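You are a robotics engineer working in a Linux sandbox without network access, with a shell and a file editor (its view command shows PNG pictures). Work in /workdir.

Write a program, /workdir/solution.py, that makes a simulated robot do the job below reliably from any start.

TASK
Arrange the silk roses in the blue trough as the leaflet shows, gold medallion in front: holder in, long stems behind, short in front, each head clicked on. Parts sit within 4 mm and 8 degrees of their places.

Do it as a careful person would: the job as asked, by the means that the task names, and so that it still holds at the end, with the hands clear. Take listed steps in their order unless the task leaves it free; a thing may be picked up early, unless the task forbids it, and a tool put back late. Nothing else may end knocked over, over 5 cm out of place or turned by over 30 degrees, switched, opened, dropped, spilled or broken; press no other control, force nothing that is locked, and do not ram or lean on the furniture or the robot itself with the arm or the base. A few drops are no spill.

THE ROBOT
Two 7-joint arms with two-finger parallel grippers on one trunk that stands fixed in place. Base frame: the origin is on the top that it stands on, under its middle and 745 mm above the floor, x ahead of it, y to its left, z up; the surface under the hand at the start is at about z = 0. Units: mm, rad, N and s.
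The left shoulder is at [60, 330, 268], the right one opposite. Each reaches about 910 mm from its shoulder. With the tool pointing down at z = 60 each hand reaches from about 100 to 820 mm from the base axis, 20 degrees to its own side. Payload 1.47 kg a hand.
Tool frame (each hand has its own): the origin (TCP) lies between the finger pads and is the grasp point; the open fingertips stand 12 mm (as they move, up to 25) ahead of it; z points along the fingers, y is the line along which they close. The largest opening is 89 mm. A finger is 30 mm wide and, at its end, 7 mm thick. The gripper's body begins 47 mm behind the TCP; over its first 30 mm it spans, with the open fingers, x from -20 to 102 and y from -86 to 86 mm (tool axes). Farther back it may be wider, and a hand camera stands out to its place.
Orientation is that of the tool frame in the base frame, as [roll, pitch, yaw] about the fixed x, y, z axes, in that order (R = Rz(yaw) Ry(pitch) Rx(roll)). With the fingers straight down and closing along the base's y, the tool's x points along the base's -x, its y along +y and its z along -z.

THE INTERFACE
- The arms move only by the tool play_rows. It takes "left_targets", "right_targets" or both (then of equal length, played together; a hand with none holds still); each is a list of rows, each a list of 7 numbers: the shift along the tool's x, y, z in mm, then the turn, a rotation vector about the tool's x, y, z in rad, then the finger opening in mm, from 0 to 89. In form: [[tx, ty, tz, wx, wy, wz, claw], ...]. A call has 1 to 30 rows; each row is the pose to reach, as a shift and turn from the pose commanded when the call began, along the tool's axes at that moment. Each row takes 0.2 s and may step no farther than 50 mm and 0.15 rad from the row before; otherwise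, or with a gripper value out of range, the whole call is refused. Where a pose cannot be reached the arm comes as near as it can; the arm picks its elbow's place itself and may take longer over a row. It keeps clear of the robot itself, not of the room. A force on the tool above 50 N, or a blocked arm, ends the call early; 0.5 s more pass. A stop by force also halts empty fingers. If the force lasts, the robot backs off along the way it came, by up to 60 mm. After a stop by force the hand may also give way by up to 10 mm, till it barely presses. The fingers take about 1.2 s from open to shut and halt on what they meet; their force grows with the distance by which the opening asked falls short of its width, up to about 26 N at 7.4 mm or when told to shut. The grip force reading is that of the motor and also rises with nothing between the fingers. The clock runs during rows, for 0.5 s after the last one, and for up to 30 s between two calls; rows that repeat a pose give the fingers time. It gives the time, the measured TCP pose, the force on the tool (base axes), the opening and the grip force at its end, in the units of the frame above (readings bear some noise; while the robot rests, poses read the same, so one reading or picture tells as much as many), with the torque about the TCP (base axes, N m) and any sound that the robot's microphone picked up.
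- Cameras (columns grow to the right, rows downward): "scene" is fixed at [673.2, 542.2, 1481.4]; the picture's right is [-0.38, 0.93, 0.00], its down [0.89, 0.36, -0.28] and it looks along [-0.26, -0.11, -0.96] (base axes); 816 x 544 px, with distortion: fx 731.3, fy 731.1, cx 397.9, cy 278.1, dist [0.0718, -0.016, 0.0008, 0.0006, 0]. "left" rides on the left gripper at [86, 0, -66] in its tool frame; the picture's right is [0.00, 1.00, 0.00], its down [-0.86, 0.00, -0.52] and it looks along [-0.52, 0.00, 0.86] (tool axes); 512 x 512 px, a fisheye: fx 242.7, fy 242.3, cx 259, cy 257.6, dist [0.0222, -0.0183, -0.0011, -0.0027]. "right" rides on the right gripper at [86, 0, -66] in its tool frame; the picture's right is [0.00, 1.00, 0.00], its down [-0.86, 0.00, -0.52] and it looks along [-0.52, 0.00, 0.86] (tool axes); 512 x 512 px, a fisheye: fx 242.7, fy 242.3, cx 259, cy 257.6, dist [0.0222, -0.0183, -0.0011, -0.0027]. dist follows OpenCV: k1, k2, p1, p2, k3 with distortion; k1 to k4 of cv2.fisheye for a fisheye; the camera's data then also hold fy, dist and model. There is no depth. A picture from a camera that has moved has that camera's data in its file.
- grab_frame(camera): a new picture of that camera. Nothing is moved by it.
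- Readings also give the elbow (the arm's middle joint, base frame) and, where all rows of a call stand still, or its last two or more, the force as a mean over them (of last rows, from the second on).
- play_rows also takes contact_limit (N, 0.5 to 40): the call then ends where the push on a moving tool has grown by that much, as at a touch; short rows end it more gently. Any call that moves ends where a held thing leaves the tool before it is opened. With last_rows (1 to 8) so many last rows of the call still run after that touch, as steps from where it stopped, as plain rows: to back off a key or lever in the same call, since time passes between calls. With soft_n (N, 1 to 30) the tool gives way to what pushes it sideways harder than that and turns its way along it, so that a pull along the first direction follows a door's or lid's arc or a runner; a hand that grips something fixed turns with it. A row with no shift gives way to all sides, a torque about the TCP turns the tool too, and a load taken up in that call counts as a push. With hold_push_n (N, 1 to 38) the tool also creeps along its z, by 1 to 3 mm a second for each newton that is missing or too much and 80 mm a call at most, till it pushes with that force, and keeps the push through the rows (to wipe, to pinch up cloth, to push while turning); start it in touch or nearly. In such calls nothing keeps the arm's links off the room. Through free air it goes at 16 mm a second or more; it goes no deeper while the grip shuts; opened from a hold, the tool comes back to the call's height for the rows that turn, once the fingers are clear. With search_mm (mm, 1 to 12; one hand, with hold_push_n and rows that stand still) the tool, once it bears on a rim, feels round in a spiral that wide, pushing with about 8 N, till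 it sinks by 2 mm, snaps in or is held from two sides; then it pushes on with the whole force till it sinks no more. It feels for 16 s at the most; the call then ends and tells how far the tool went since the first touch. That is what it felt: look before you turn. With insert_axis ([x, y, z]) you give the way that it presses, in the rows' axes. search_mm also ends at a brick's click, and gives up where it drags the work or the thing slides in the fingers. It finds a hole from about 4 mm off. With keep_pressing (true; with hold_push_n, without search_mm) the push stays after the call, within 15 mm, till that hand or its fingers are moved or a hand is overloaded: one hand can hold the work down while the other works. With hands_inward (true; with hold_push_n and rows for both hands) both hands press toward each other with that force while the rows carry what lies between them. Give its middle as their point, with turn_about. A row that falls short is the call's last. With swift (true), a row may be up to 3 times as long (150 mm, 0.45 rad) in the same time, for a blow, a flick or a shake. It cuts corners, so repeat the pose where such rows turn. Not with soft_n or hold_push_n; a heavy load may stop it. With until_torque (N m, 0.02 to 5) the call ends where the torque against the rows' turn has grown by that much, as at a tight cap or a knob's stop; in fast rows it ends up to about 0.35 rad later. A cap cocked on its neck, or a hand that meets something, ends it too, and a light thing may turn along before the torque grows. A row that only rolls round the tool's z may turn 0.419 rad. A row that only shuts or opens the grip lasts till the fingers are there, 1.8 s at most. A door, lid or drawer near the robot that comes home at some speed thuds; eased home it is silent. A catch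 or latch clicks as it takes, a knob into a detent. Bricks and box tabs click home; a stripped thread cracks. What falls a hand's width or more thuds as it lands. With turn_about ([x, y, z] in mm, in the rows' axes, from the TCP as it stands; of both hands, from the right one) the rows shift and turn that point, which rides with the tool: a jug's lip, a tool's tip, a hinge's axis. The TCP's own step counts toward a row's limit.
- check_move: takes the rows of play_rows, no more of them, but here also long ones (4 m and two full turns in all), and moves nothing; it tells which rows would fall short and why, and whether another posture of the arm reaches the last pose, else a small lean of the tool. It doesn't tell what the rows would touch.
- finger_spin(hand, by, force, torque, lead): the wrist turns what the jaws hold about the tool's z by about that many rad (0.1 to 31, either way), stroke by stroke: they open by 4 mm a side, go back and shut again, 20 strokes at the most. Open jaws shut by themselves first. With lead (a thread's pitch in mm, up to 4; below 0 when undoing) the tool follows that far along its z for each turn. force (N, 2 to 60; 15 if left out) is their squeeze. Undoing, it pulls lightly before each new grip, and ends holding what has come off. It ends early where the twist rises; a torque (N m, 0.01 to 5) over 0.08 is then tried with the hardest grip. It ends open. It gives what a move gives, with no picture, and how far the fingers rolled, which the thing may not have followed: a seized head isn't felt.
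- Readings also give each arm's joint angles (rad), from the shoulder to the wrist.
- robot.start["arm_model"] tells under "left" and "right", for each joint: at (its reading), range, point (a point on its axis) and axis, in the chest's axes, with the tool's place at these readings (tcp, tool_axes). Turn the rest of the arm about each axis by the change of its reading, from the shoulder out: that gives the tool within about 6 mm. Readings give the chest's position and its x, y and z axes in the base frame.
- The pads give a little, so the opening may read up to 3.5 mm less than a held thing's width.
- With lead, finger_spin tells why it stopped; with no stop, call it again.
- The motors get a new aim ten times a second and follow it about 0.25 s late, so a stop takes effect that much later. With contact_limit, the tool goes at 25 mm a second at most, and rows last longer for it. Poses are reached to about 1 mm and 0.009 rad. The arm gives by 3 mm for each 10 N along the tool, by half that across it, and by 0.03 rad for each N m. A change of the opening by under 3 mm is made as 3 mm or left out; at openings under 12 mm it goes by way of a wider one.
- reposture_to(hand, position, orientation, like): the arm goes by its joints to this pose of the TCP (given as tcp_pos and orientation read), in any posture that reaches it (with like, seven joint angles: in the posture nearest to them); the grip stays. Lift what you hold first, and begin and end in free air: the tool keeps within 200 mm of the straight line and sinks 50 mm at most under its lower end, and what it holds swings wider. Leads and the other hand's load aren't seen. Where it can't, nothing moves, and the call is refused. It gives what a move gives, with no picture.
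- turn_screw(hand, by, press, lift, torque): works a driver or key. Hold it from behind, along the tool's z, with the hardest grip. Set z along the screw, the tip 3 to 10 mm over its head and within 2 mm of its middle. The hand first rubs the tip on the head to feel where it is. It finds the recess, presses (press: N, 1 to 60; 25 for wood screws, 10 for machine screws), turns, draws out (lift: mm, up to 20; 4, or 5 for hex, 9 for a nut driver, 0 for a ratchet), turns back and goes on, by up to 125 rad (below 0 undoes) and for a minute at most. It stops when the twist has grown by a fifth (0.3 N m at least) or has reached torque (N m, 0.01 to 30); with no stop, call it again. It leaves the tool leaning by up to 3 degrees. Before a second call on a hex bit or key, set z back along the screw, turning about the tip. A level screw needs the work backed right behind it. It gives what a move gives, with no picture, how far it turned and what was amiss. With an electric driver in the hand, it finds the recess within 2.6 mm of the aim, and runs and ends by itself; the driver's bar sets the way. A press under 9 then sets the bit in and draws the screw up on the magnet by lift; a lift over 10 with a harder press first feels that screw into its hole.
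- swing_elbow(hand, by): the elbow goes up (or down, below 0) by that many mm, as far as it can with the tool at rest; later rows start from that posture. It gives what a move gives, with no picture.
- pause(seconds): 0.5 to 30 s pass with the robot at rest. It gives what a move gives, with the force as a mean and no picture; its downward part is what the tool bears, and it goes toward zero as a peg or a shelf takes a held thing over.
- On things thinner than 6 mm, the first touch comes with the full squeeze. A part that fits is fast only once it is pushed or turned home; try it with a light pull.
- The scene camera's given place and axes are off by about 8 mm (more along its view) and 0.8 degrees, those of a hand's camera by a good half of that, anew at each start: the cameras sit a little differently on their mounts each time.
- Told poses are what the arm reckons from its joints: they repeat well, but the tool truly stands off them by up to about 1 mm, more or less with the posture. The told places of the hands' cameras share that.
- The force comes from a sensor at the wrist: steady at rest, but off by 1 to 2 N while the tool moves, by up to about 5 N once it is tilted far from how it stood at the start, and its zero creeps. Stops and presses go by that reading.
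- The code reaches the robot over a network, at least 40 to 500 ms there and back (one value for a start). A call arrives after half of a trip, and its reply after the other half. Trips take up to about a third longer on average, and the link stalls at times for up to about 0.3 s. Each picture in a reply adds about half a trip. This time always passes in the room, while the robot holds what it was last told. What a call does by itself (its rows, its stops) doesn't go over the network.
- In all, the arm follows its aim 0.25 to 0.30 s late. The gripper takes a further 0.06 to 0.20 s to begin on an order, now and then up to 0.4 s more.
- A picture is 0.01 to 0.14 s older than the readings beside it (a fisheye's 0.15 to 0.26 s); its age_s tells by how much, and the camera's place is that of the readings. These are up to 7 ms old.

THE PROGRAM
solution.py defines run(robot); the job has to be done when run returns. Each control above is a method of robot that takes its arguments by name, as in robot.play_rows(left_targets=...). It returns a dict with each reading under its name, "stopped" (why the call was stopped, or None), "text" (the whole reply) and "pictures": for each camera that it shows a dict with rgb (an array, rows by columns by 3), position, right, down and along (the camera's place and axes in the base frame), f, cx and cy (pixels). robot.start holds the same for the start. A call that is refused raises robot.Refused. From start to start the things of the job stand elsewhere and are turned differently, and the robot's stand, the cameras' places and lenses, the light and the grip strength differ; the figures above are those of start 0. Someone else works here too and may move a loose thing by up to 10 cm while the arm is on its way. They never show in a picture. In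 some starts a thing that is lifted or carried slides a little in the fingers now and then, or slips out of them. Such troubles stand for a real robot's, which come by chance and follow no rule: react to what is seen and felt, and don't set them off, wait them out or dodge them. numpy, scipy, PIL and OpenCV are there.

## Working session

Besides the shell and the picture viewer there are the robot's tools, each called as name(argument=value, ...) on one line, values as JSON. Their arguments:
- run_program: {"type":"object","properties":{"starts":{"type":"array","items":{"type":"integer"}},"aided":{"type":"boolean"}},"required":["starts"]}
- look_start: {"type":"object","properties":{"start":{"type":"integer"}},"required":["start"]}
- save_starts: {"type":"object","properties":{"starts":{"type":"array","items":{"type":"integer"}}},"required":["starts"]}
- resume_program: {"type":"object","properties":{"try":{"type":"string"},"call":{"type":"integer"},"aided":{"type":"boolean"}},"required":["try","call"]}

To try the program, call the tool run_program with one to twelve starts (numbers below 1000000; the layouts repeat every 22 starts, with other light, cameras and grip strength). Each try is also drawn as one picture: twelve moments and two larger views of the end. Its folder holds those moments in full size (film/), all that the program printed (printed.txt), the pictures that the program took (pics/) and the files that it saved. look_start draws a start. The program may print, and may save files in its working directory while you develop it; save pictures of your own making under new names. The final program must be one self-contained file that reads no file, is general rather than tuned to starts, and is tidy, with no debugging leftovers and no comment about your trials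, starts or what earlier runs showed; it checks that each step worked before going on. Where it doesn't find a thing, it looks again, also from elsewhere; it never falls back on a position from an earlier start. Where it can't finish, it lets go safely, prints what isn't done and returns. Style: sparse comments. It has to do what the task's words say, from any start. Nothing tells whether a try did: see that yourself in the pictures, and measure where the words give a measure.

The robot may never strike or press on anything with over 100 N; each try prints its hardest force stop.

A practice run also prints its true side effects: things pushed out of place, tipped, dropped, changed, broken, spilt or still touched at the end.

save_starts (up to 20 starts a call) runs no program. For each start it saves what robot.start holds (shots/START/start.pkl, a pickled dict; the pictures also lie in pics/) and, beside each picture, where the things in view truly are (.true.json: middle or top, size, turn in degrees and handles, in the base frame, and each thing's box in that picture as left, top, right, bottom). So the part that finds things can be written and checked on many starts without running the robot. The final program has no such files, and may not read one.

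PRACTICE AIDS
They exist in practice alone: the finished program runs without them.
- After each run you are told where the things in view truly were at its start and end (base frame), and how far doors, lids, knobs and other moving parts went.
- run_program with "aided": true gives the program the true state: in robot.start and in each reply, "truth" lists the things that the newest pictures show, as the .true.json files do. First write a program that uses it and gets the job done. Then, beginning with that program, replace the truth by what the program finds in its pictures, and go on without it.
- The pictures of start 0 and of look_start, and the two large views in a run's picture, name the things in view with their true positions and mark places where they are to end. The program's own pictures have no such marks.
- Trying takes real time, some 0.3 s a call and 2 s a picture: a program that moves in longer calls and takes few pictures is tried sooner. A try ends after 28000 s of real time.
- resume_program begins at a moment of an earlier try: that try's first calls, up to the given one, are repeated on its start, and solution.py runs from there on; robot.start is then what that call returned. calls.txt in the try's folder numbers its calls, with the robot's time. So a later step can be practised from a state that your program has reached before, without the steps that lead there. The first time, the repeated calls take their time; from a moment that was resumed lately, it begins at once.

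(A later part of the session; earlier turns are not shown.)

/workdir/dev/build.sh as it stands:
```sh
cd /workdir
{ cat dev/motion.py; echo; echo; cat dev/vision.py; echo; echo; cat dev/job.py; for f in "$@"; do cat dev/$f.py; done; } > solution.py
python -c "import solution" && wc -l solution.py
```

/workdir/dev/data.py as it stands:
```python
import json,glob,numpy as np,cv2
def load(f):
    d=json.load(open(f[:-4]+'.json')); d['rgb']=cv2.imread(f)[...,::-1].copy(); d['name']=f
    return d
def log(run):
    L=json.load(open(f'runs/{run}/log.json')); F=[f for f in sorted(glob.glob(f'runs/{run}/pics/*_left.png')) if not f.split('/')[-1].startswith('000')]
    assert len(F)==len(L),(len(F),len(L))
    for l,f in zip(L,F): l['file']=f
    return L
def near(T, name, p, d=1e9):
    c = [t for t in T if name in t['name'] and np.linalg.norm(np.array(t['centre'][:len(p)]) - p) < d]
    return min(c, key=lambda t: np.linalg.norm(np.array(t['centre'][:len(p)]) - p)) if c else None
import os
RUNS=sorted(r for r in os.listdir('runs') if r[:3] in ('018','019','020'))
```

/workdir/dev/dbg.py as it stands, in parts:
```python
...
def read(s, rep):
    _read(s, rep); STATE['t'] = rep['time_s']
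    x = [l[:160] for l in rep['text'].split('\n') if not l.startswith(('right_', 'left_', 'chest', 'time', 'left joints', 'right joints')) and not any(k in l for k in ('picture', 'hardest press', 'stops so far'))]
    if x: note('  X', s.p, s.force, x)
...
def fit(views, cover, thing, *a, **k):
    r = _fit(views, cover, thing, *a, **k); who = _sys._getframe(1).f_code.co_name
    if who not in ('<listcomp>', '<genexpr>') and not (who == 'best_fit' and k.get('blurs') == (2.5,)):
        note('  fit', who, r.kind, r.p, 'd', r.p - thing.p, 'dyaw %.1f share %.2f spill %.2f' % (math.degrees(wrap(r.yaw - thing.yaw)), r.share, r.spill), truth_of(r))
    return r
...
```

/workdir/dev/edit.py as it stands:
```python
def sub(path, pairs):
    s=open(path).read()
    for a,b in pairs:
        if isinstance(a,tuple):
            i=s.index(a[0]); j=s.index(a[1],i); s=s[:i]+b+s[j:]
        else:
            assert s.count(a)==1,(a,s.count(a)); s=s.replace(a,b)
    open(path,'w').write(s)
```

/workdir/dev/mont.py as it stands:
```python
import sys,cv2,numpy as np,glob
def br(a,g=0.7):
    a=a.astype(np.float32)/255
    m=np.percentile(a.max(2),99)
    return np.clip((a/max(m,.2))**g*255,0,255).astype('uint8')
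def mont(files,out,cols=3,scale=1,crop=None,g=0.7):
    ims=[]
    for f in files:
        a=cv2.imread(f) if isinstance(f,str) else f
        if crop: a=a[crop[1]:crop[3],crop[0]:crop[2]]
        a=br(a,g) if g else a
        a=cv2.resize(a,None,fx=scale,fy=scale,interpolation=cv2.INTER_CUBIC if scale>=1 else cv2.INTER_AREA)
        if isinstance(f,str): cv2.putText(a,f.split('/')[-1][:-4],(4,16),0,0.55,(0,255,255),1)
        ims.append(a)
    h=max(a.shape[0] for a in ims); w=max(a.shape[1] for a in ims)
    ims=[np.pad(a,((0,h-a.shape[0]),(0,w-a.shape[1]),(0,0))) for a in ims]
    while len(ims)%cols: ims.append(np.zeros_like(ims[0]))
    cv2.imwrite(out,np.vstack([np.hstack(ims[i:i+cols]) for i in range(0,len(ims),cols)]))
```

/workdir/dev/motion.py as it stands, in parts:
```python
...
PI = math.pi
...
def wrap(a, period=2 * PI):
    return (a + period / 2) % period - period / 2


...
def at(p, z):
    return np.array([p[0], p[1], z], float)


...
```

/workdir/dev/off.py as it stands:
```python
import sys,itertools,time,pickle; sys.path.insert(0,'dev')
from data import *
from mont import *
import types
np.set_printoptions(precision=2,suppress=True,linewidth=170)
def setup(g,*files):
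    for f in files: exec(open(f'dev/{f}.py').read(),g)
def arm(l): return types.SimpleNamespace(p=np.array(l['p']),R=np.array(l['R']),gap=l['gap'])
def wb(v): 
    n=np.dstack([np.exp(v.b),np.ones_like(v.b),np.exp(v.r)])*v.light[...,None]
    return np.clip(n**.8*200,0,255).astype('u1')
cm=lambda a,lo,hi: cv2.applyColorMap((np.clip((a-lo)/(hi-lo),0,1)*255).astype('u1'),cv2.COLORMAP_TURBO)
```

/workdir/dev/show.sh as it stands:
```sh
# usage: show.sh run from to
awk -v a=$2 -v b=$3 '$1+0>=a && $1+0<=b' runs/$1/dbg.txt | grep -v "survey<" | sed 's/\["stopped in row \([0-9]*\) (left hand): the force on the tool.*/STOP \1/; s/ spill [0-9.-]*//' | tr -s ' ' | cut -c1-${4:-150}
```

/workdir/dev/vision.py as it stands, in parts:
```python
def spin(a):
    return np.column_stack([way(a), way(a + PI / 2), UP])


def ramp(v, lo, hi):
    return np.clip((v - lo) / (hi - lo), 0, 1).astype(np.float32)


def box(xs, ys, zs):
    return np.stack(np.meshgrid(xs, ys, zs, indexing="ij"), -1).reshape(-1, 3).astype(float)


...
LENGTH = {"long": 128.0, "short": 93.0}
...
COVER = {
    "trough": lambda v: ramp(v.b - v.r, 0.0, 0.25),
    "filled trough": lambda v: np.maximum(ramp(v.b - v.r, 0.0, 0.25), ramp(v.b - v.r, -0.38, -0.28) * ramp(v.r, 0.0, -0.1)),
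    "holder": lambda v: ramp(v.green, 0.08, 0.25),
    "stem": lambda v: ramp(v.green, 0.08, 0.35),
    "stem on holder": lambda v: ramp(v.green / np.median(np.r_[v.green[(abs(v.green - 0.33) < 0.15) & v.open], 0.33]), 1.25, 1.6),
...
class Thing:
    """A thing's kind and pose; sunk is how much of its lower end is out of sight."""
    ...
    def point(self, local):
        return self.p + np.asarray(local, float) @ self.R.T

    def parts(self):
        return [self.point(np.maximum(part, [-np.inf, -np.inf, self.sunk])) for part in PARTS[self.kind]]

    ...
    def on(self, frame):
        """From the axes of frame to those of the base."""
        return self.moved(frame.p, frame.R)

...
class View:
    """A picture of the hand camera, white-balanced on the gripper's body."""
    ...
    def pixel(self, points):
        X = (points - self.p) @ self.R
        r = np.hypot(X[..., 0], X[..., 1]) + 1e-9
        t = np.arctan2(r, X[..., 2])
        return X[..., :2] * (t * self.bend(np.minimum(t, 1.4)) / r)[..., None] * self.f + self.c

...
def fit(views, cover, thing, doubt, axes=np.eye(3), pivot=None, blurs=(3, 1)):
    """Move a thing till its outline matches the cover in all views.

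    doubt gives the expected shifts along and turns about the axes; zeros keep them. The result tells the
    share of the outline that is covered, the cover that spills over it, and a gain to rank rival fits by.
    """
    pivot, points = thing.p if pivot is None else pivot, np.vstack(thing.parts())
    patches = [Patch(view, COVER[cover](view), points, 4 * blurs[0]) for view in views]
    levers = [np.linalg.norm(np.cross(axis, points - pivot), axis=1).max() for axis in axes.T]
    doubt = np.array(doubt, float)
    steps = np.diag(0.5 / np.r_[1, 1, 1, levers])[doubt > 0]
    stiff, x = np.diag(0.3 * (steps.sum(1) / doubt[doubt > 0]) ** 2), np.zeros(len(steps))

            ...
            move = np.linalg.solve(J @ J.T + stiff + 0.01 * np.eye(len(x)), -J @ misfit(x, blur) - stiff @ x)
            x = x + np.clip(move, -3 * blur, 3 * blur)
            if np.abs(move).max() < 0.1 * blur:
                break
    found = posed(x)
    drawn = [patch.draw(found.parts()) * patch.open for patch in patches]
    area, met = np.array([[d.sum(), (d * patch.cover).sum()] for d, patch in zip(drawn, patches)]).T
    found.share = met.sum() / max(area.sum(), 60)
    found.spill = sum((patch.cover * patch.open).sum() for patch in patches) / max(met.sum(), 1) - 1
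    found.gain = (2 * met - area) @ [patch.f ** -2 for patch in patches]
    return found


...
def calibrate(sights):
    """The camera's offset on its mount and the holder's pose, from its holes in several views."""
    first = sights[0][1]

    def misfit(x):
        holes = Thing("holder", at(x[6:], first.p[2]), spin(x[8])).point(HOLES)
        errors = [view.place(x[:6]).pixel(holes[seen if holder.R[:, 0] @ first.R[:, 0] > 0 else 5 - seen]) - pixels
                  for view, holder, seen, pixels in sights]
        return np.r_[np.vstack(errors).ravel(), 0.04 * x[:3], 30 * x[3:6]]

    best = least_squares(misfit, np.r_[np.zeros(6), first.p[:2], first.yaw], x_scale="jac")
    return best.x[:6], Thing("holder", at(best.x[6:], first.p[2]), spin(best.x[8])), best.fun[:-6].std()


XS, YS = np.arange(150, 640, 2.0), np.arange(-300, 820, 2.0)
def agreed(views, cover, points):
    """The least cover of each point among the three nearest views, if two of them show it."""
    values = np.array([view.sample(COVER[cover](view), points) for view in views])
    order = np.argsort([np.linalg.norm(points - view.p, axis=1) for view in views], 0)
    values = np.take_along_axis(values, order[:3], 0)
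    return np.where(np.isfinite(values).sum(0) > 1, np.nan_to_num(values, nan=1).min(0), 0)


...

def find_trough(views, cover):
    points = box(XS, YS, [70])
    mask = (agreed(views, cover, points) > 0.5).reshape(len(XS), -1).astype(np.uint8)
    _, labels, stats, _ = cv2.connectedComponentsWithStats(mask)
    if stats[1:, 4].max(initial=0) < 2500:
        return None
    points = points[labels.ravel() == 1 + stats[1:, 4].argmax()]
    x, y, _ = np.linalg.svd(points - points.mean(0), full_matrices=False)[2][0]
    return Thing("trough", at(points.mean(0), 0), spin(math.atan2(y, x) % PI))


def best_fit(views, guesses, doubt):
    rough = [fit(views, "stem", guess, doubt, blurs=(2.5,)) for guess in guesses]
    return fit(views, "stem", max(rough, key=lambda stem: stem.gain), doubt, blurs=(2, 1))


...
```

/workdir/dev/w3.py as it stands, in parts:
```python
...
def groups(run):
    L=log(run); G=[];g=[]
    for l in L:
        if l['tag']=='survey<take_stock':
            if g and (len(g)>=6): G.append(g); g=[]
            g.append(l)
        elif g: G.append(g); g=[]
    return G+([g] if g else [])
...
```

View /workdir/runs/024_start28/film.png

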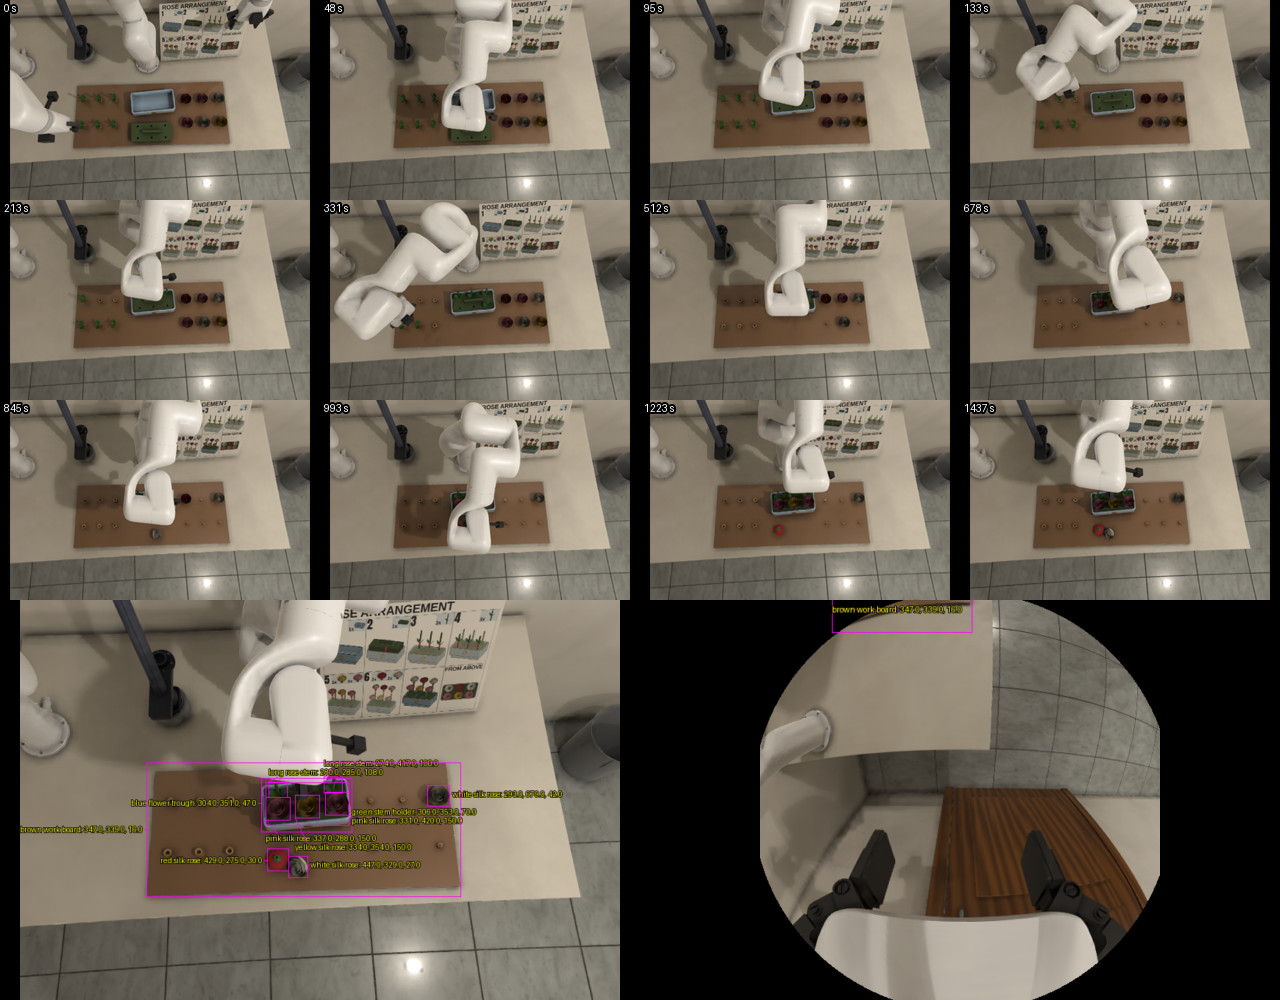

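```bash
cd /workdir && ls runs | wc -l; grep -l "left the tool\|slipped" runs/*/printed.txt runs/*/dbg.txt 2>/dev/null; grep -h "left the tool" runs/*/dbg.txt | cut -c1-200 | head; ls runs | tr '\n' ' '
```

```text
46
runs/014_start10/printed.txt
runs/023_start36/printed.txt
runs/023_start36/dbg.txt
  75.6   X [456.6 331.  103. ] [0.1 0.  0. ] ['stopped in row 1 (left hand): the held thing left the tool; the commanded pose is now the measured one']
002_start3 003_start3 004_start3 005_start3 006_start3 007_start3 008_start3 009_start3 010_start3 011_start3 012_start3 013_start0 013_start1 013_start10 013_start9 014_start10 015_start4 016_start4 017_start4 018_start10 019_start11 019_start2 019_start5 019_start6 019_start7 019_start8 020_start12 020_start13 020_start14 020_start15 020_start16 020_start17 020_start18 020_start9 021_start11 021_start2 023_start24 023_start28 023_start31 023_start36 023_start37 023_start38 024_start28 024_start36 024_start37 024_start38 
```

```bash
cd /workdir && sh dev/show.sh 024_start28 1000 1445 150 | grep -v "^[0-9. ]* aim" | head -70
```

```text
1001.8 take white [0.22 0. 4.6 ] gap 47.2
1009.1 look 178 track<put_head [274. 414.3 275. ] 1.63 47.2
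1009.1 fit track trough [303.9 350.62 0. ] d [0.32 0.91 0. ] dyaw 0.3 share 0.81 err [-0.1 0.62 -0. ] yaw 0.3 tilt 0.0/0
1013.4 X [274.7 413.8 218. ] [ 0.4 -0.1 0.8] STOP 2
1014.5 X [275. 413.8 217.9] [ 0.2 -0.1 0.8] STOP 2
1020.1 X [275.4 411.6 216.4] [ 0.2 -0.1 1. ] STOP 4
1025.5 X [275.3 414.5 218.6] [ 0.3 -0.2 0.5] STOP 3
1031.1 X [276.1 412.6 217.2] [ 0.1 -0.2 0.7] STOP 4
1034.5 X [273.7 412.8 217.2] [ 0. -0.4 0.9] STOP 4
1040.0 X [276.7 414.5 218.4] [ 0.2 -0.1 0.9] STOP 4
1045.5 X [273.9 414.7 218.8] [-0.2 -0.2 0.8] STOP 3
1048.8 X [275.1 413.8 218. ] [ 0.3 -0.4 0.7] STOP 4
1054.4 X [274.9 411.7 216.5] [ 0. -0.2 0.7] STOP 4
1061.9 X [275.1 415.7 216.5] [ 0.1 -0.4 0.9] STOP 5
1069.7 X [276.2 412.7 210.3] [ 0.5 -0.2 1.6] STOP 7
1077.3 X [273.2 413.4 213.6] [0.2 0.2 0. ] STOP 6
1083.5 X [276.4 414.4 205.5] [ 0.1 -0.1 0.7] STOP 9
1090.9 X [272.5 413.7 215.5] [ 0.3 -0.5 1.5] STOP 5
1098.4 X [277.1 412. 215.2] [0.3 0.2 1.4] STOP 5
1106.8 X [273.3 410.6 204.4] [ 0.1 -0.7 0.6] STOP 10
1115.3 X [275.3 416.4 211.8] [-0.5 -0.9 0.8] STOP 7
1123.1 X [272.5 415.4 211. ] [-0.1 -0.6 0.7] STOP 7
1130.0 X [276.4 413.3 211.8] [-1. -0.2 0.4] STOP 6
1137.7 X [271.8 413.9 211.9] [ 0. -0.6 0.1] STOP 7
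1144.0 X [275.7 410. 205. ] [ 0.2 -1.7 0.7] STOP 10
1151.7 X [274.6 417.7 214.6] [ 0. -0.6 0.4] STOP 5
1159.2 X [278.9 411.8 218.6] [-0.3 -0.6 0.9] STOP 4
1165.6 X [272. 411.3 208.9] [ 0. -1. 0.4] STOP 8
1173.1 X [277.5 415. 217.2] [-0.5 -0.5 0.2] STOP 4
1179.2 X [272.2 414.7 212.8] [ 0.1 -0.8 0.4] STOP 7
1188.0 X [275.8 408.4 203. ] [ 0. -1.6 0.5] STOP 11
1196.7 X [273.3 408.2 200.3] [ 0.2 -2. 0.9] STOP 11
1203.4 X [276.1 417.7 214.8] [-0.7 -0.8 0.9] STOP 5
1210.8 X [273.5 417.7 215.1] [ 0. -0.6 0.9] STOP 5
1219.6 X [277.6 409.8 203.4] [-0.1 -2.2 0.2] STOP 10
1227.8 X [272.4 409.8 206.2] [ 0.1 -1.4 0.6] STOP 9
1235.4 X [277.1 416.4 217.8] [-0.4 -0.9 0.2] STOP 4
1241.3 X [272. 417.3 214.3] [ 0.2 -0.8 0.8] STOP 6
1249.3 X [277.7 412.3 210.9] [-0.6 -1.2 -0.1] STOP 7
1254.8 X [278.3 414.2 213.6] [-0.8 -1.1 0.5] STOP 6
1262.8 X [270.8 412. 210. ] [ 0.2 -1. 0.8] STOP 7
1270.2 X [270.9 414.3 216.4] [ 0. -0.7 0.7] STOP 4
1277.7 X [275.5 409. 218. ] [-0.1 -0.3 0.7] STOP 4
1283.7 X [274.7 418.3 215.6] [-0.3 -0.8 0.8] STOP 5
1291.0 X [279.1 411.7 218.9] [-0.2 -0.8 0.6] STOP 3
1297.4 X [270.2 411.3 209.5] [ 0. -1.1 0.7] STOP 7
1304.7 X [278.2 416.2 220.5] [-0.3 -0.3 1.1] STOP 2
1310.6 X [269.9 415.3 217.4] [ 0.4 -0.5 1. ] STOP 5
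1313.2 TROUBLE the head doesn't click on
1328.7 X [447.3 337. 66.1] [0.3 0.3 0.9] STOP 22
1334.6 lower white [447.28 337.24 61.5 ] lean 0.3
1347.8 take_stock [('white', [294.0, 682.0, 52.0], 0.0), ('white', [536.0, 318.0, 52.0], 0.0)]
1359.2 look 185 pick_head<crown [536. 318.1 139.7] 1.57 70.0
1359.2 fit pick_head white [564.51 304.75 52. ] d [ 28.51 -13.25 0. ] dyaw 0.0 share 0.93 err [117.51 -24.25 14.5 ] yaw 30.0 tilt 0.0/50
1362.2 look 186 pick_head<crown [564.1 304.5 99.9] 1.57 70.0
1362.2 fit pick_head white [578.82 317.9 52. ] d [14.31 13.15 0. ] dyaw 0.0 share 0.99 err [131.82 -11.1 14.5 ] yaw 30.0 tilt 0.0/50
1362.2 TROUBLE the head has moved
1385.0 take_stock [('white', [294.0, 684.0, 52.0], 0.0), ('white', [440.0, 322.0, 52.0], 0.0)]
1396.0 look 194 pick_head<crown [440.2 321.8 139.3] 2.27 70.0
1396.0 fit pick_head white [447.45 325.1 52. ] d [7.45 3.1 0. ] dyaw 0.0 share 0.29 err [ 0.45 -3.9 14.5 ] yaw 30.0 tilt 0.0/50
1396.0 TROUBLE the head isn't where it was
1412.0 take_stock [('white', [292.0, 682.0, 52.0], 0.0), ('white', [538.0, 320.0, 52.0], 0.0)]
1424.1 look 201 pick_head<crown [538.3 320.3 139.3] 1.57 70.0
1424.1 fit pick_head white [565.88 307.27 52. ] d [ 27.88 -12.73 0. ] dyaw 0.0 share 0.94 err [118.88 -21.73 14.5 ] yaw 30.0 tilt 0.0/50
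1427.0 look 202 pick_head<crown [566.3 307.6 99.9] 1.57 70.0
1427.0 fit pick_head white [579.56 320.25 52. ] d [13.68 12.98 0. ] dyaw 0.0 share 0.99 err [132.56 -8.75 14.5 ] yaw 30.0 tilt 0.0/50
1427.0 TROUBLE the head has moved
1430.9 X [564.3 307.1 296. ] [ 0.4 -0.5 0.2] ['left hand out of reach, approached as far as the arm can: row 2 (row 2: joint 5, 6 at its end (1 is at 
1431.8 X [563. 307.5 299.7] [ 0.5 -0.5 0. ] ['left hand out of reach, approached as far as the arm can: row 1 (row 1: joint 5, 6 at its end (1 is at t
1432.6 X [562.2 307.4 302.3] [ 0.2 -0.6 0.1] ['left hand out of reach, approached as far as the arm can: row 1 (row 1: joint 5, 6 at its end (1 is at 
```

```bash
cd /workdir && grep -n -B6 -A6 "left the tool\|slipped" runs/014_start10/printed.txt | cut -c1-200 | head -50; sh dev/show.sh 023_start36 66 100
```

```text
72-  off [260.  50. 170.] [273.6  58.1 138.9] [-0.435 -1.154  1.272  2.525  0.984  1.3    0.82 ]
73-  X 130.9 ['hardest press of base, trunk or arm so far: 81 N', 'stops so far: 3']
74-  off [260.  50. 133.] [277.9  61.9 102.3] [-0.463 -1.136  1.386  2.564  1.072  1.206  0.792]
75-  X 132.9 ['hardest press of base, trunk or arm so far: 81 N', 'stops so far: 3']
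76-  off [260.  50. 133.] [278.4  61.5 103.6] [-0.463 -1.136  1.382  2.564  1.07   1.208  0.792]
77-MOVED stem_grip 132.9 long rose stem [260.0, 50.0, 73.0] -178.0 -> [258.0, 53.0, 73.0] -158.0 4
78:  X 134.7 ['hardest press of base, trunk or arm so far: 81 N', 'stops so far: 3', 'stopped in row 3 (left hand): the held thing left the tool; the commanded pose is now the measured one']
79-  X 137.5 ['hardest press of base, trunk or arm so far: 81 N', 'stops so far: 3']
80-  off [258.  53. 308.] [253.8  48.5 293.5] [-0.41  -1.101  0.925  2.234  0.693  1.628  0.902]
81-SLID stem_up 137.5 long gap 0.0 [ 26.8   2.4 189.9] tilt 4 4 yaw 0 [257.0, 53.0, 73.0]
82-LOST
83-  X 140.0 ['hardest press of base, trunk or arm so far: 81 N', 'stops so far: 3']
84-  off [258.  53. 270.] [258.5  51.7 255.7] [-0.401 -1.134  0.984  2.332  0.752  1.553  0.88 ]
 66.7 look 17 put_holder<g [456. 330.2 150. ] 1.6 88.7
 73.5 take holder [-0.32 -0. 28.2 ] gap 9.9
 75.6 X [456.6 331. 103. ] [0.1 0. 0. ] ['stopped in row 1 (left hand): the held thing left the tool; the commanded pose is now the measured one']
 75.6 look 18 track<put_holder [456.6 331. 103. ] 1.6 0.0
 75.6 fit track trough [309.18 325.27 0. ] d [-1.08 -1.64 0. ] dyaw -1.7 share 0.94 err [-1.82 -1.73 0. ] yaw -0.7 tilt 0.0/0
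 75.6 fit track trough [309.18 325.29 0. ] d [-0. 0.02 0. ] dyaw 0.1 share 0.94 err [-1.82 -1.71 0. ] yaw -0.7 tilt 0.0/0
 78.7 TROUBLE it slipped out of the fingers (holder)
 83.5 look 19 track<overlook [309.2 265.5 214.7] 1.58 88.7
 83.5 fit track trough [310.99 326.86 0. ] d [1.81 1.57 0. ] dyaw 1.6 share 0.98 err [-0.01 -0.14 0. ] yaw 0.9 tilt 0.0/0
 83.5 fit track trough [310.91 326.92 0. ] d [-0.08 0.05 0. ] dyaw -0.0 share 0.98 err [-0.09 -0.08 0. ] yaw 0.9 tilt 0.0/0
 85.0 look 20 track<overlook [312.6 266.6 215.1] 1.61 88.7
 85.0 fit track trough [310.43 326.89 0. ] d [-0.47 -0.03 0. ] dyaw 0.0 share 0.98 err [-0.57 -0.11 0. ] yaw 0.9 tilt 0.0/0
 85.0 look 21 overlook<put_holder [312.6 266.6 215.1] 1.61 88.7
 85.0 fit overlook trough [310.45 326.83 0. ] d [-0.46 -0.09 0. ] dyaw 0.1 share 0.98 err [-0.55 -0.17 -0. ] yaw 0.9 tilt 0.0/0
 92.0 look 22 put_holder<g [455.3 330. 149.1] 1.6 88.7
 98.3 look 23 put_holder<g [458.4 330.1 149.9] 1.61 88.7
```

```bash
cd /workdir && cat > dev/pecks.sh <<'E'
for r in "$@"; do echo $r $(awk '/ take /{n=0; k=$3; t=$1} / aim /{n++} / put_stem| put_head/{printf "%s:%d ", substr(k,1,3), n}' runs/$r/dbg.txt); done
E
sh dev/pecks.sh 024_start28 024_start36 024_start37 024_start38 023_start24 023_start31; sh dev/show.sh 024_start36 1125 1215 | cut -c1-110
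```

```text
024_start28 lon:4 lon:1 lon:2 sho:1 sho:1 sho:1 pin:1 yel:2 pin:1
024_start36 lon:2 lon:1 lon:4 sho:1 sho:1 sho:1 pin:1 yel:1 pin:12 whi:5 whi:18
024_start37 lon:4 lon:11 lon:21 sho:2 sho:1 sho:1 pin:1 yel:1 pin:1 whi:2 red:2 whi:2
024_start38 lon:21 lon:12 lon:9 sho:1 sho:1 sho:1 pin:2 yel:1 pin:1 whi:1 red:1 whi:7
023_start24
023_start31 lon:0
1127.6 aim [282.5 390.1 206.5]
1129.0 X [282.6 390.9 207.8] [-0.4 -1.4 0.3] STOP 4
1131.2 aim [285.01 392.6 206.1 ]
1132.6 X [284.9 393. 208.1] [-0.4 -1.5 -0.1] STOP 3
1137.2 aim [281.9 391.2 206.5]
1138.6 X [282.3 392.1 208. ] [-0.4 -1.6 0.2] STOP 3
1140.8 aim [283.6 391.6 205.6]
1142.3 X [284. 391.9 207.9] [-0.4 -1.2 0.5] STOP 4
1144.5 aim [283.3 390. 205.4]
1146.0 X [283.6 390.4 208. ] [-0.3 -1.5 0.1] STOP 4
1150.5 aim [283.3 393. 205.9]
1152.0 X [284. 393.5 208.1] [-0.4 -1.6 0.2] STOP 3
1156.5 aim [285.1 390.3 205.8]
1158.0 X [285. 390.6 208. ] [-0.3 -1.4 0.3] STOP 3
1162.5 aim [282.24 391.8 206.6 ]
1164.1 X [282. 391.7 208. ] [-0.2 -1.6 0.3] STOP 4
1168.6 aim [284.4 393.07 207. ]
1170.1 X [285. 393.2 208.1] [-0.1 -1.2 0.4] STOP 4
1172.2 aim [281.93 392.4 205.5 ]
1173.7 X [282.5 392.8 208.1] [-0.3 -1.2 0.3] STOP 4
1178.3 aim [286.1 388.87 205.5 ]
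1179.7 X [285.9 389.2 208. ] [-0.1 -1.5 0.2] STOP 3
1184.2 aim [282.11 390.23 205.2 ]
1185.7 X [282.2 390.7 208. ] [ 0.1 -1.6 0.1] STOP 4
1190.2 aim [284.8 393.53 205.4 ]
1191.6 X [285.2 393.7 208.1] [ 0. -1.5 0. ] STOP 4
1196.2 aim [281.34 393.7 205.4 ]
1198.1 X [282. 394.2 201.4] [ 0. -1.5 0.1] STOP 6
1200.1 X [281. 394. 200.2] [ 0. -1.4 1.2] ['heard: snap', "stopped in row 5 (left hand): the force on the tool
1202.7 put_head 
1204.0 look 135 crown<<lambda> [283. 392.5 253. ] 1.59 64.1
1204.0 fit crown white [284.96 390.84 193. ] d [ 1.51 -0.82 0. ] dyaw 0.0 share 0.99 err [ 0.96 -1.16 -2.5 ] y
1209.4 look 136 run_<run [311.3 327.1 340.6] 1.57 88.7
```

```bash
cd /workdir && for r in 024_start37 024_start38 024_start28 024_start36; do echo $r; awk '/ take (long|short)/{on=1} on&&/fit sight| sight /{print} / aim /{last=$0} /put_stem $/{print last; on=0}' runs/$r/dbg.txt | tr -s ' ' | sed 's/ spill [0-9.-]*//; s/fit sight//' | cut -c1-140 | head -12; done
```

```text
024_start37
 156.1  long [298.35 274.45 106. ] d [-1.09 3.38 -1.29] dyaw -3.8 share 0.90 err [-0.65 1. -1.05] yaw -4.0 tilt 2.2/0
 156.1 sight hole [299.49 270.61 80. ] held [ -4.78 0.62 119.81]
 157.4  long [300.04 270.13 107.99] d [ 0.8 -0.47 -0.22] dyaw -1.3 share 0.90 err [-1.01 0.65 -2.02] yaw -1.3 tilt 0.5/2
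 157.4 sight hole [300.72 270.32 80. ] held [ -4.22 -0.11 120.04]
 174.1 aim [299.66 270.71 79.19]
 207.8  long [312.45 338.65 105.44] d [-1.37 3.76 -2.28] dyaw -1.4 share 0.90 err [-0.85 0.28 -2.61] yaw -1.6 tilt 2.2/0
 207.8 sight hole [313.36 333.63 80. ] held [ -3.91 0.85 120.65]
 209.0  long [313.9 334.45 107.89] d [-0.04 0.37 -0.2 ] dyaw -0.1 share 0.91 err [-0.21 0.47 -2.11] yaw -0.2 tilt 0.1/2
 209.0 sight hole [313.35 333.67 80. ] held [ -4.29 0.84 120.84]
 250.2  long [313.21 334.43 107.56] d [-0.44 0.07 -0.63] dyaw -0.0 share 0.91 err [-0.85 1.61 -3.44] yaw -0.3 tilt 0.2/2
 250.2 sight hole [313.23 333.66 80. ] held [ -4.45 1.28 121.46]
 270.2 aim [313.34 334.45 77.75]
024_start38
 150.5  long [273.35 378.59 105.8 ] d [ 1.91 -0.73 -2.89] dyaw -3.6 share 0.92 err [ 1.49 -0.56 -2.21] yaw -3.5 tilt 1.1/0
 150.5 sight hole [271.91 378.55 80. ] held [ -1.99 1.54 121.29]
 151.9  long [272.7 377. 106.31] d [ 0.63 -1.12 -1.67] dyaw -3.8 share 0.92 err [ 1.47 -1.2 -3.69] yaw -3.6 tilt 0.7/1
 151.9 sight hole [272. 378.85 80. ] held [ -3.29 1.76 122.94]
 193.8  long [271.16 378.5 108.8 ] d [-0.1 0.2 0.49] dyaw -3.9 share 0.91 err [ 1.49 -0.71 -3.21] yaw -3.9 tilt 0.3/2
 193.8 sight hole [271.93 379.02 80. ] held [ -3.05 1.73 122.46]
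 274.1 aim [272.84 377.8 77. ]
 311.7  long [275.59 312.91 106.09] d [ 2.59 -0.58 -2.19] dyaw -2.4 share 0.93 err [ 0.79 -0.1 -1.94] yaw -1.3 tilt 1.8/0
 311.7 sight hole [271.3 313.75 80. ] held [ -0.22 2.22 121.04]
 313.1  long [270.66 311.98 108.56] d [-0.17 -0.92 0.51] dyaw -4.2 share 0.91 err [ 1.41 0.27 -2.45] yaw -3.7 tilt 1.3/2
 313.1 sight hole [271.56 313.83 80. ] held [ -1.01 1.73 120.52]
 355.0  long [271.59 313.88 107.03] d [-0.23 -0.41 -0.58] dyaw -2.9 share 0.93 err [ 1.3 0.09 -1.97] yaw -2.4 tilt 0.3/2
024_start28
 143.0  long [274.81 411.71 104.67] d [ 1.49 -2.35 -2.45] dyaw -3.7 share 0.90 err [ 0.91 -0.88 -2.35] yaw -3.8 tilt 1.5/0
 143.0 sight hole [273.16 414.03 80. ] held [ -4.12 0.46 121.7 ]
 144.2  long [273.93 413.56 108.81] d [ 0.45 -0.22 0.18] dyaw -3.1 share 0.90 err [ 0.46 -0.19 -2.19] yaw -3.2 tilt 0.5/2
 144.2 sight hole [273.43 413.81 80. ] held [ -4.49 0.79 121.51]
 161.5 aim [274.18 413.8 77.5 ]
 197.9  long [279.24 346.17 106.52] d [ 1.68 -2.04 -2.22] dyaw -2.3 share 0.93 err [ 0.64 0.01 -1.52] yaw -2.5 tilt 2.2/0
 197.9 sight hole [275.77 349.26 80. ] held [ -2.9 0.76 121.38]
 199.1  long [275.01 348.07 109.3 ] d [-0.07 -0.8 0.81] dyaw -4.5 share 0.91 err [ 0.33 0.31 -0.72] yaw -4.7 tilt 1.1/2
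 199.1 sight hole [276.05 348.86 80. ] held [ -3.59 0.38 120.55]
 201.2 aim [276.21 348.72 86.21]
 256.3  long [280.36 279.75 105.93] d [ 1.48 -1.84 -1.53] dyaw 2.4 share 0.84 err [ 0.53 -0.06 -2.09] yaw 2.1 tilt 1.3/0
 256.3 sight hole [278.3 284.4 80. ] held [ -2.42 0.65 120.67]
024_start36
 156.1  long [283.88 390.08 106.29] d [ 1.29 -1.8 -2.22] dyaw -4.3 share 0.93 err [ 1.13 -1.35 -1.73] yaw -3.5 tilt 1.6/0
 156.1 sight hole [282.09 392.58 80. ] held [ -2.56 0.58 120.31]
 157.5  long [282.94 393.17 108.2 ] d [ 0.53 -0.12 0.74] dyaw -4.6 share 0.93 err [ 0.73 -0.7 -1.8 ] yaw -3.6 tilt 0.2/1
 157.5 sight hole [282.52 392.66 80. ] held [ -2.84 1.03 119.57]
 169.1 aim [283.2 391.37 78.4 ]
 207.4  long [287.25 325.1 104.55] d [ 2.57 -2.54 -3.63] dyaw -2.7 share 0.95 err [ 1.52 -0.98 -3.5 ] yaw -1.9 tilt 2.3/0
 207.4 sight hole [283.47 327.61 80. ] held [ -3.4 1.49 122.44]
 208.8  long [283.29 327.73 109.6 ] d [-0.33 0.29 1.79] dyaw -5.2 share 0.95 err [ 0.78 -0.06 -2.41] yaw -4.2 tilt 0.5/2
 208.8 sight hole [283.68 327.23 80. ] held [ -2.94 1.27 120.67]
 213.5 aim [284.68 326.6 87.4 ]
 418.1  long [287.63 258.11 105.9 ] d [ 2.08 -2.8 -1.92] dyaw 10.1 share 0.79 err [ 0.43 -1.13 -2.11] yaw 2.1 tilt 1.3/0
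 418.1 sight hole [284.16 262.01 80. ] held [ -2.49 0.92 120.89]
```

```bash
cd /workdir && cat > dev/w9.py <<'E'
from off import *
setup(globals(),'motion','vision')
def things(l): return [Thing(k,p,np.array(R),36 if k in LENGTH else -np.inf) for k,p,R in l['placed']]
ims=[]
for run,t0 in (('024_start37',156.1),('024_start38',150.5),('024_start28',143.0),('024_start36',207.4)):
    l=min(log(run),key=lambda l:abs(l['t']-t0)); v=View(load(l['file']),arm(l),np.array(l['mount'])); a=Thing('x',l['p'],np.array(l['R']))
    h=Thing(l['held'][0],l['held'][1],np.array(l['held'][2])); print(l['tag'],h.p,a.yaw); s=h.on(a)
    im=wb(v); im2=cm(COVER['stem on holder'](v),0,1)
    c=v.pixel(s.point([0,0,40])).astype(int); S=5; H=40
    o=[]
    for m in (im,im2):
        m=cv2.resize(m[c[1]-H:c[1]+H+10,c[0]-H:c[0]+H],None,fx=S,fy=S,interpolation=cv2.INTER_CUBIC)
        for part in s.parts():
            cv2.polylines(m,[cv2.convexHull(((v.pixel(part)-c+H+.5)*S).astype(np.int32))],True,(255,255,255),1)
        o.append(m)
    ims.append(np.vstack(o))
cv2.imwrite('v/a.png',np.hstack(ims))
E
python dev/w9.py
```

```text
sight<g [ -1.29   0.   118.51] -1.4330000000000003
sight<g [ -0.65   0.   118.4 ] 1.92
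sight<g [ -1.35   0.   119.27] 1.971
sight<g [ -0.1    0.   118.82] 1.9310000000000003
```

View /workdir/v/a.png

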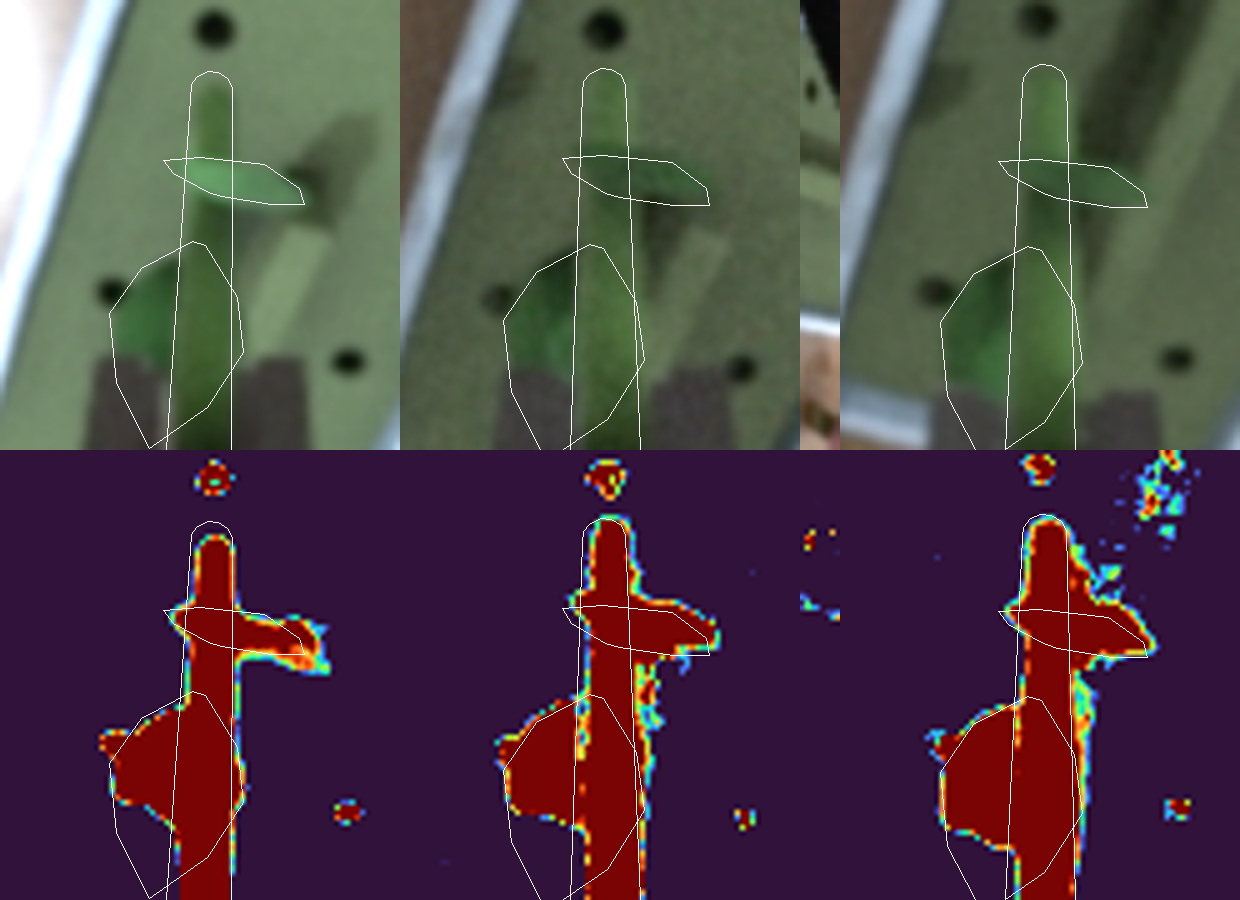

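```bash
cd /workdir && cat > dev/pk.py <<'E'
import sys,re,numpy as np
np.set_printoptions(precision=1,suppress=True)
for run in sys.argv[1:]:
    out=[];on=False
    for ln in open(f'runs/{run}/dbg.txt'):
        nums=lambda s:[np.array(x.split(),float) for x in re.findall(r'\[([-0-9. e]+)\]',s)]
        if ' take long' in ln or ' take short' in ln: on=True; F0=nums(ln)[0]; out=[]; kind=ln.split()[2]
        if not on: continue
        if 'sight<' in ln: yaw=float(ln.split()[-2])
        if ' sight hole' in ln: hole,F1=nums(ln)
        if ' aim ' in ln:
            d=nums(ln)[0]-hole; R=np.array([[np.cos(yaw),np.sin(yaw)],[np.sin(yaw),-np.cos(yaw)]]); out.append([F1[:2]-R@d[:2],None])
        if '  X ' in ln and out and out[-1][1] is None: out[-1][1]=nums(ln)[0][2]-F0[2]
        if ln.rstrip().endswith('put_stem'):
            on=False; print(run,kind,'yaw %.2f'%yaw,'F0',F0,'F1',F1,'in at',out[-1][0],'n',len(out),'stops',np.array([o[1] or 0 for o in out]).round()[:12])
E
python dev/pk.py 024_start37 024_start38 024_start28 024_start36
```

```text
024_start37 long yaw -1.43 F0 [ -1.3   0.  118.5] F1 [ -4.2  -0.1 120. ] in at [-3.7 -1.1] n 4 stops [78. 77. 78. 44.]
024_start37 long yaw -1.44 F0 [  0.    0.  118.4] F1 [ -4.5   1.3 121.5] in at [-3.7  1.5] n 11 stops [78. 78. 78. 78. 78. 78. 78. 78. 77. 78. 44.]
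024_start37 long yaw -1.43 F0 [ -0.9  -0.  119.5] F1 [ -5.7   0.8 123.1] in at [-2.8  0.7] n 21 stops [78. 77. 78. 78. 76. 78. 78. 78. 78. 78. 78. 78.]
024_start37 short yaw -1.44 F0 [ 0.1  0.  92.3] F1 [-1.3  0.4 87.7] in at [-1.2  0.4] n 2 stops [76. 44.]
024_start37 short yaw -1.43 F0 [ 0.2 -0.  92.8] F1 [-0.2  0.4 86.9] in at [-0.2  0.4] n 1 stops [44.]
024_start37 short yaw -1.44 F0 [ 0.8  0.  91.8] F1 [ 0.1  0.2 86.5] in at [-0.1  0.2] n 1 stops [44.]
024_start38 long yaw 1.92 F0 [ -0.7   0.  118.4] F1 [ -3.    1.7 122.5] in at [-1.6  1.3] n 21 stops [79. 79. 79. 79. 79. 79. 79. 79. 79. 79. 79. 79.]
024_start38 long yaw 1.93 F0 [  1.2   0.  118.8] F1 [ -1.3   1.4 121.1] in at [0.1 2.3] n 12 stops [78. 76. 78. 78. 78. 78. 77. 78. 76. 78. 78. 44.]
024_start38 long yaw 1.93 F0 [ -0.1   0.  119.6] F1 [ -2.8   1.8 124.3] in at [-1.3  1.6] n 9 stops [78. 77. 78. 78. 77. 78. 78. 78. 44.]
024_start38 short yaw 1.93 F0 [ 0.2  0.  91.6] F1 [ 3.   1.2 85.4] in at [2.7 1.9] n 1 stops [44.]
024_start38 short yaw 1.93 F0 [-0.1  0.  92.4] F1 [ 1.5  1.4 88. ] in at [1.1 0.8] n 1 stops [44.]
024_start38 short yaw 1.93 F0 [ 0.  -0.  92.2] F1 [ 2.2  0.9 87.1] in at [1.6 1.2] n 1 stops [44.]
024_start28 long yaw 1.97 F0 [ -1.4   0.  119.3] F1 [ -4.5   0.8 121.5] in at [-4.2  0.1] n 4 stops [78. 77. 78. 45.]
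024_start28 long yaw 1.96 F0 [ -0.4  -0.  119.2] F1 [ -3.6   0.4 120.5] in at [-3.4  0.3] n 1 stops [44.]
024_start28 long yaw 1.97 F0 [ -0.1  -0.  119.1] F1 [ -3.1   0.6 121. ] in at [-2.7  0.8] n 2 stops [76. 44.]
024_start28 short yaw 1.97 F0 [ 0.3 -0.  92.1] F1 [-0.4  0.1 91.6] in at [-0.5  0.1] n 1 stops [44.]
024_start28 short yaw 1.97 F0 [ 0.1  0.  91.9] F1 [-0.1  0.6 88.5] in at [0.5 1.1] n 1 stops [44.]
024_start28 short yaw 1.97 F0 [ 0.4 -0.  91.3] F1 [ 0.3 -0.1 87.7] in at [1.  0.1] n 1 stops [44.]
024_start36 long yaw 1.93 F0 [ -0.4   0.  118.1] F1 [ -2.8   1.  119.6] in at [-1.4  0.8] n 2 stops [78. 44.]
024_start36 long yaw 1.93 F0 [ -0.1   0.  118.8] F1 [ -2.9   1.3 120.7] in at [-2.   0.6] n 1 stops [44.]
024_start36 long yaw 1.94 F0 [  0.9  -0.  119. ] F1 [ -2.7   1.4 121.5] in at [-2.3  0.6] n 4 stops [78. 76. 78. 44.]
024_start36 short yaw 1.94 F0 [ 0.1 -0.  91.7] F1 [ 1.3  1.1 86.7] in at [0.6 1.1] n 1 stops [44.]
024_start36 short yaw 1.94 F0 [-0.1  0.  91.7] F1 [ 1.2  0.6 86.7] in at [1.7 0.4] n 1 stops [44.]
024_start36 short yaw 1.94 F0 [ 0.8  0.  91.6] F1 [ 1.3  0.8 87.9] in at [1.8 0.8] n 1 stops [44.]
```

```bash
cd /workdir && cat > dev/e1.py <<'E'
import sys; sys.path.insert(0,'dev')
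from edit import sub
sub('dev/vision.py',[
 ('''    "filled trough": lambda v: np.maximum(ramp(v.b - v.r, 0.0, 0.25), ramp(v.b - v.r, -0.38, -0.28) * ramp(v.r, 0.0, -0.1)),
''','''    "filled trough": lambda v: np.max([COVER["trough"](v), COVER["holder"](v),
                                       ramp(v.b - v.r, -0.38, -0.28) * ramp(v.r, 0.0, -0.1)], 0),
'''),
 (('def find_trough(','def best_fit('),'''def find_trough(views):
    """The pose at which the trough's blue rim stands out best from its surroundings, if it does."""
    points, cells = box(XS, YS, [82]), box(*[np.arange(-130, 131, 2)] * 2, [0]).reshape(131, 131, 3)
    cover, best = agreed(views, "trough", points).reshape(len(XS), -1), (0.35, None)
    for yaw in np.arange(0, PI, 0.035):
        out = (np.abs(cells @ spin(yaw))[..., :2] - [105, 52.5]).max(2)
        rim, around = (out > -6) & (out < -1), (out > 3) & (out < 12)
        score = cv2.filter2D(cover, -1, rim / rim.sum() - around / around.sum(), borderType=cv2.BORDER_CONSTANT)
        if score.max() > best[0]:
            best = score.max(), Thing("trough", at(points[score.argmax()], 0), spin(yaw))
    return best[1]


'''),
 ('''    found.spill = sum((patch.cover * patch.open).sum() for patch in patches) / max(met.sum(), 1) - 1
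''',''),
 ('''    share of the outline that is covered, the cover that spills over it, and a gain to rank rival fits by.''','''    share of the outline that is covered and a gain to rank rival fits by.'''),
])
sub('dev/dbg.py',[("share %.2f spill %.2f' % (math.degrees(wrap(r.yaw - thing.yaw)), r.share, r.spill)","share %.2f' % (math.degrees(wrap(r.yaw - thing.yaw)), r.share)")])
E
python dev/e1.py; cat > dev/w10.py <<'E'
from off import *
setup(globals(),'motion','vision')
src=open('dev/vision.py').read()
exec(src[src.index('def find_trough('):src.index('def best_fit(')].replace('return best[1]','return best'))
for run in sys.argv[1:]:
    L=log(run); groups=[]; 
    for i,l in enumerate(L):
        if l['tag'].startswith('survey'):
            if i and L[i-1]['tag']==l['tag'] and abs(L[i-1]['p'][0]-l['p'][0])<5: groups[-1].append(l)
            else: groups.append([l])
    for g in groups[::max(1,len(groups)//5)]:
        V=[View(load(l['file']),arm(l),np.array(l['mount'])) for l in g]
        t=time.time(); s,T=find_trough(V); tr=[near(l['truth'],'trough',[300,300]) for l in g]; tr=[x for x in tr if x][0]
        print(run,g[0]['tag'],len(g),len(g[0]['placed']),'%.2f'%s,T and (T.p[:2]-tr['centre'][:2],round(wrap(np.degrees(T.yaw)-tr['yaw'],180),1)),'%.1fs'%(time.time()-t))
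E
python dev/w10.py 024_start28 024_start36 024_start37 024_start38 023_start24 023_start31
```

```text
024_start28 survey<prepare 6 0 0.92 (array([-4.,  0.]), np.float64(-0.8)) 0.7s
024_start28 survey<track 5 9 0.41 (array([0., 0.]), np.float64(-0.8)) 0.6s
024_start28 survey<take_stock 6 9 0.35 None 0.6s
024_start28 survey<track 5 9 0.46 (array([0., 0.]), np.float64(-0.8)) 0.6s
024_start28 survey<take_stock 6 9 0.48 (array([0., 0.]), np.float64(-0.8)) 0.6s
024_start28 survey<take_stock 7 9 0.45 (array([0., 0.]), np.float64(-0.8)) 0.7s
024_start28 survey<take_stock 6 9 0.50 (array([ 2., -1.]), np.float64(-0.8)) 0.6s
024_start36 survey<prepare 6 0 0.95 (array([-1., -1.]), np.float64(-0.8)) 0.6s
024_start36 survey<take_stock 7 0 0.89 (array([1., 1.]), np.float64(-0.8)) 0.6s
024_start36 survey<take_stock 6 6 0.81 (array([1., 1.]), np.float64(-0.8)) 0.6s
024_start36 survey<track 5 10 0.35 None 0.6s
024_start36 survey<take_stock 6 10 0.35 None 0.7s
024_start36 survey<take_stock 7 10 0.35 None 0.6s
024_start36 survey<take_stock 6 10 0.35 None 0.6s
024_start36 survey<take_stock 7 10 0.35 None 0.6s
024_start37 survey<prepare 6 0 0.62 (array([ 1., -2.]), np.float64(0.2)) 0.6s
024_start37 survey<take_stock 7 0 0.89 (array([-1.,  2.]), np.float64(0.2)) 0.6s
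024_start37 survey<take_stock 6 6 0.79 (array([-1.,  0.]), np.float64(0.2)) 0.6s
024_start38 survey<prepare 6 0 0.91 (array([-2.,  0.]), np.float64(0.2)) 0.6s
024_start38 survey<take_stock 7 0 0.92 (array([0., 0.]), np.float64(0.2)) 0.6s
024_start38 survey<take_stock 6 6 0.81 (array([0., 0.]), np.float64(0.2)) 0.6s
023_start24 survey<prepare 6 0 0.80 (array([ 3., -3.]), np.float64(-0.8)) 0.6s
023_start31 survey<prepare 6 0 0.93 (array([-9., -1.]), np.float64(-0.8)) 0.6s
023_start31 survey<take_stock 7 0 0.72 (array([1., 1.]), np.float64(-0.8)) 0.6s
```

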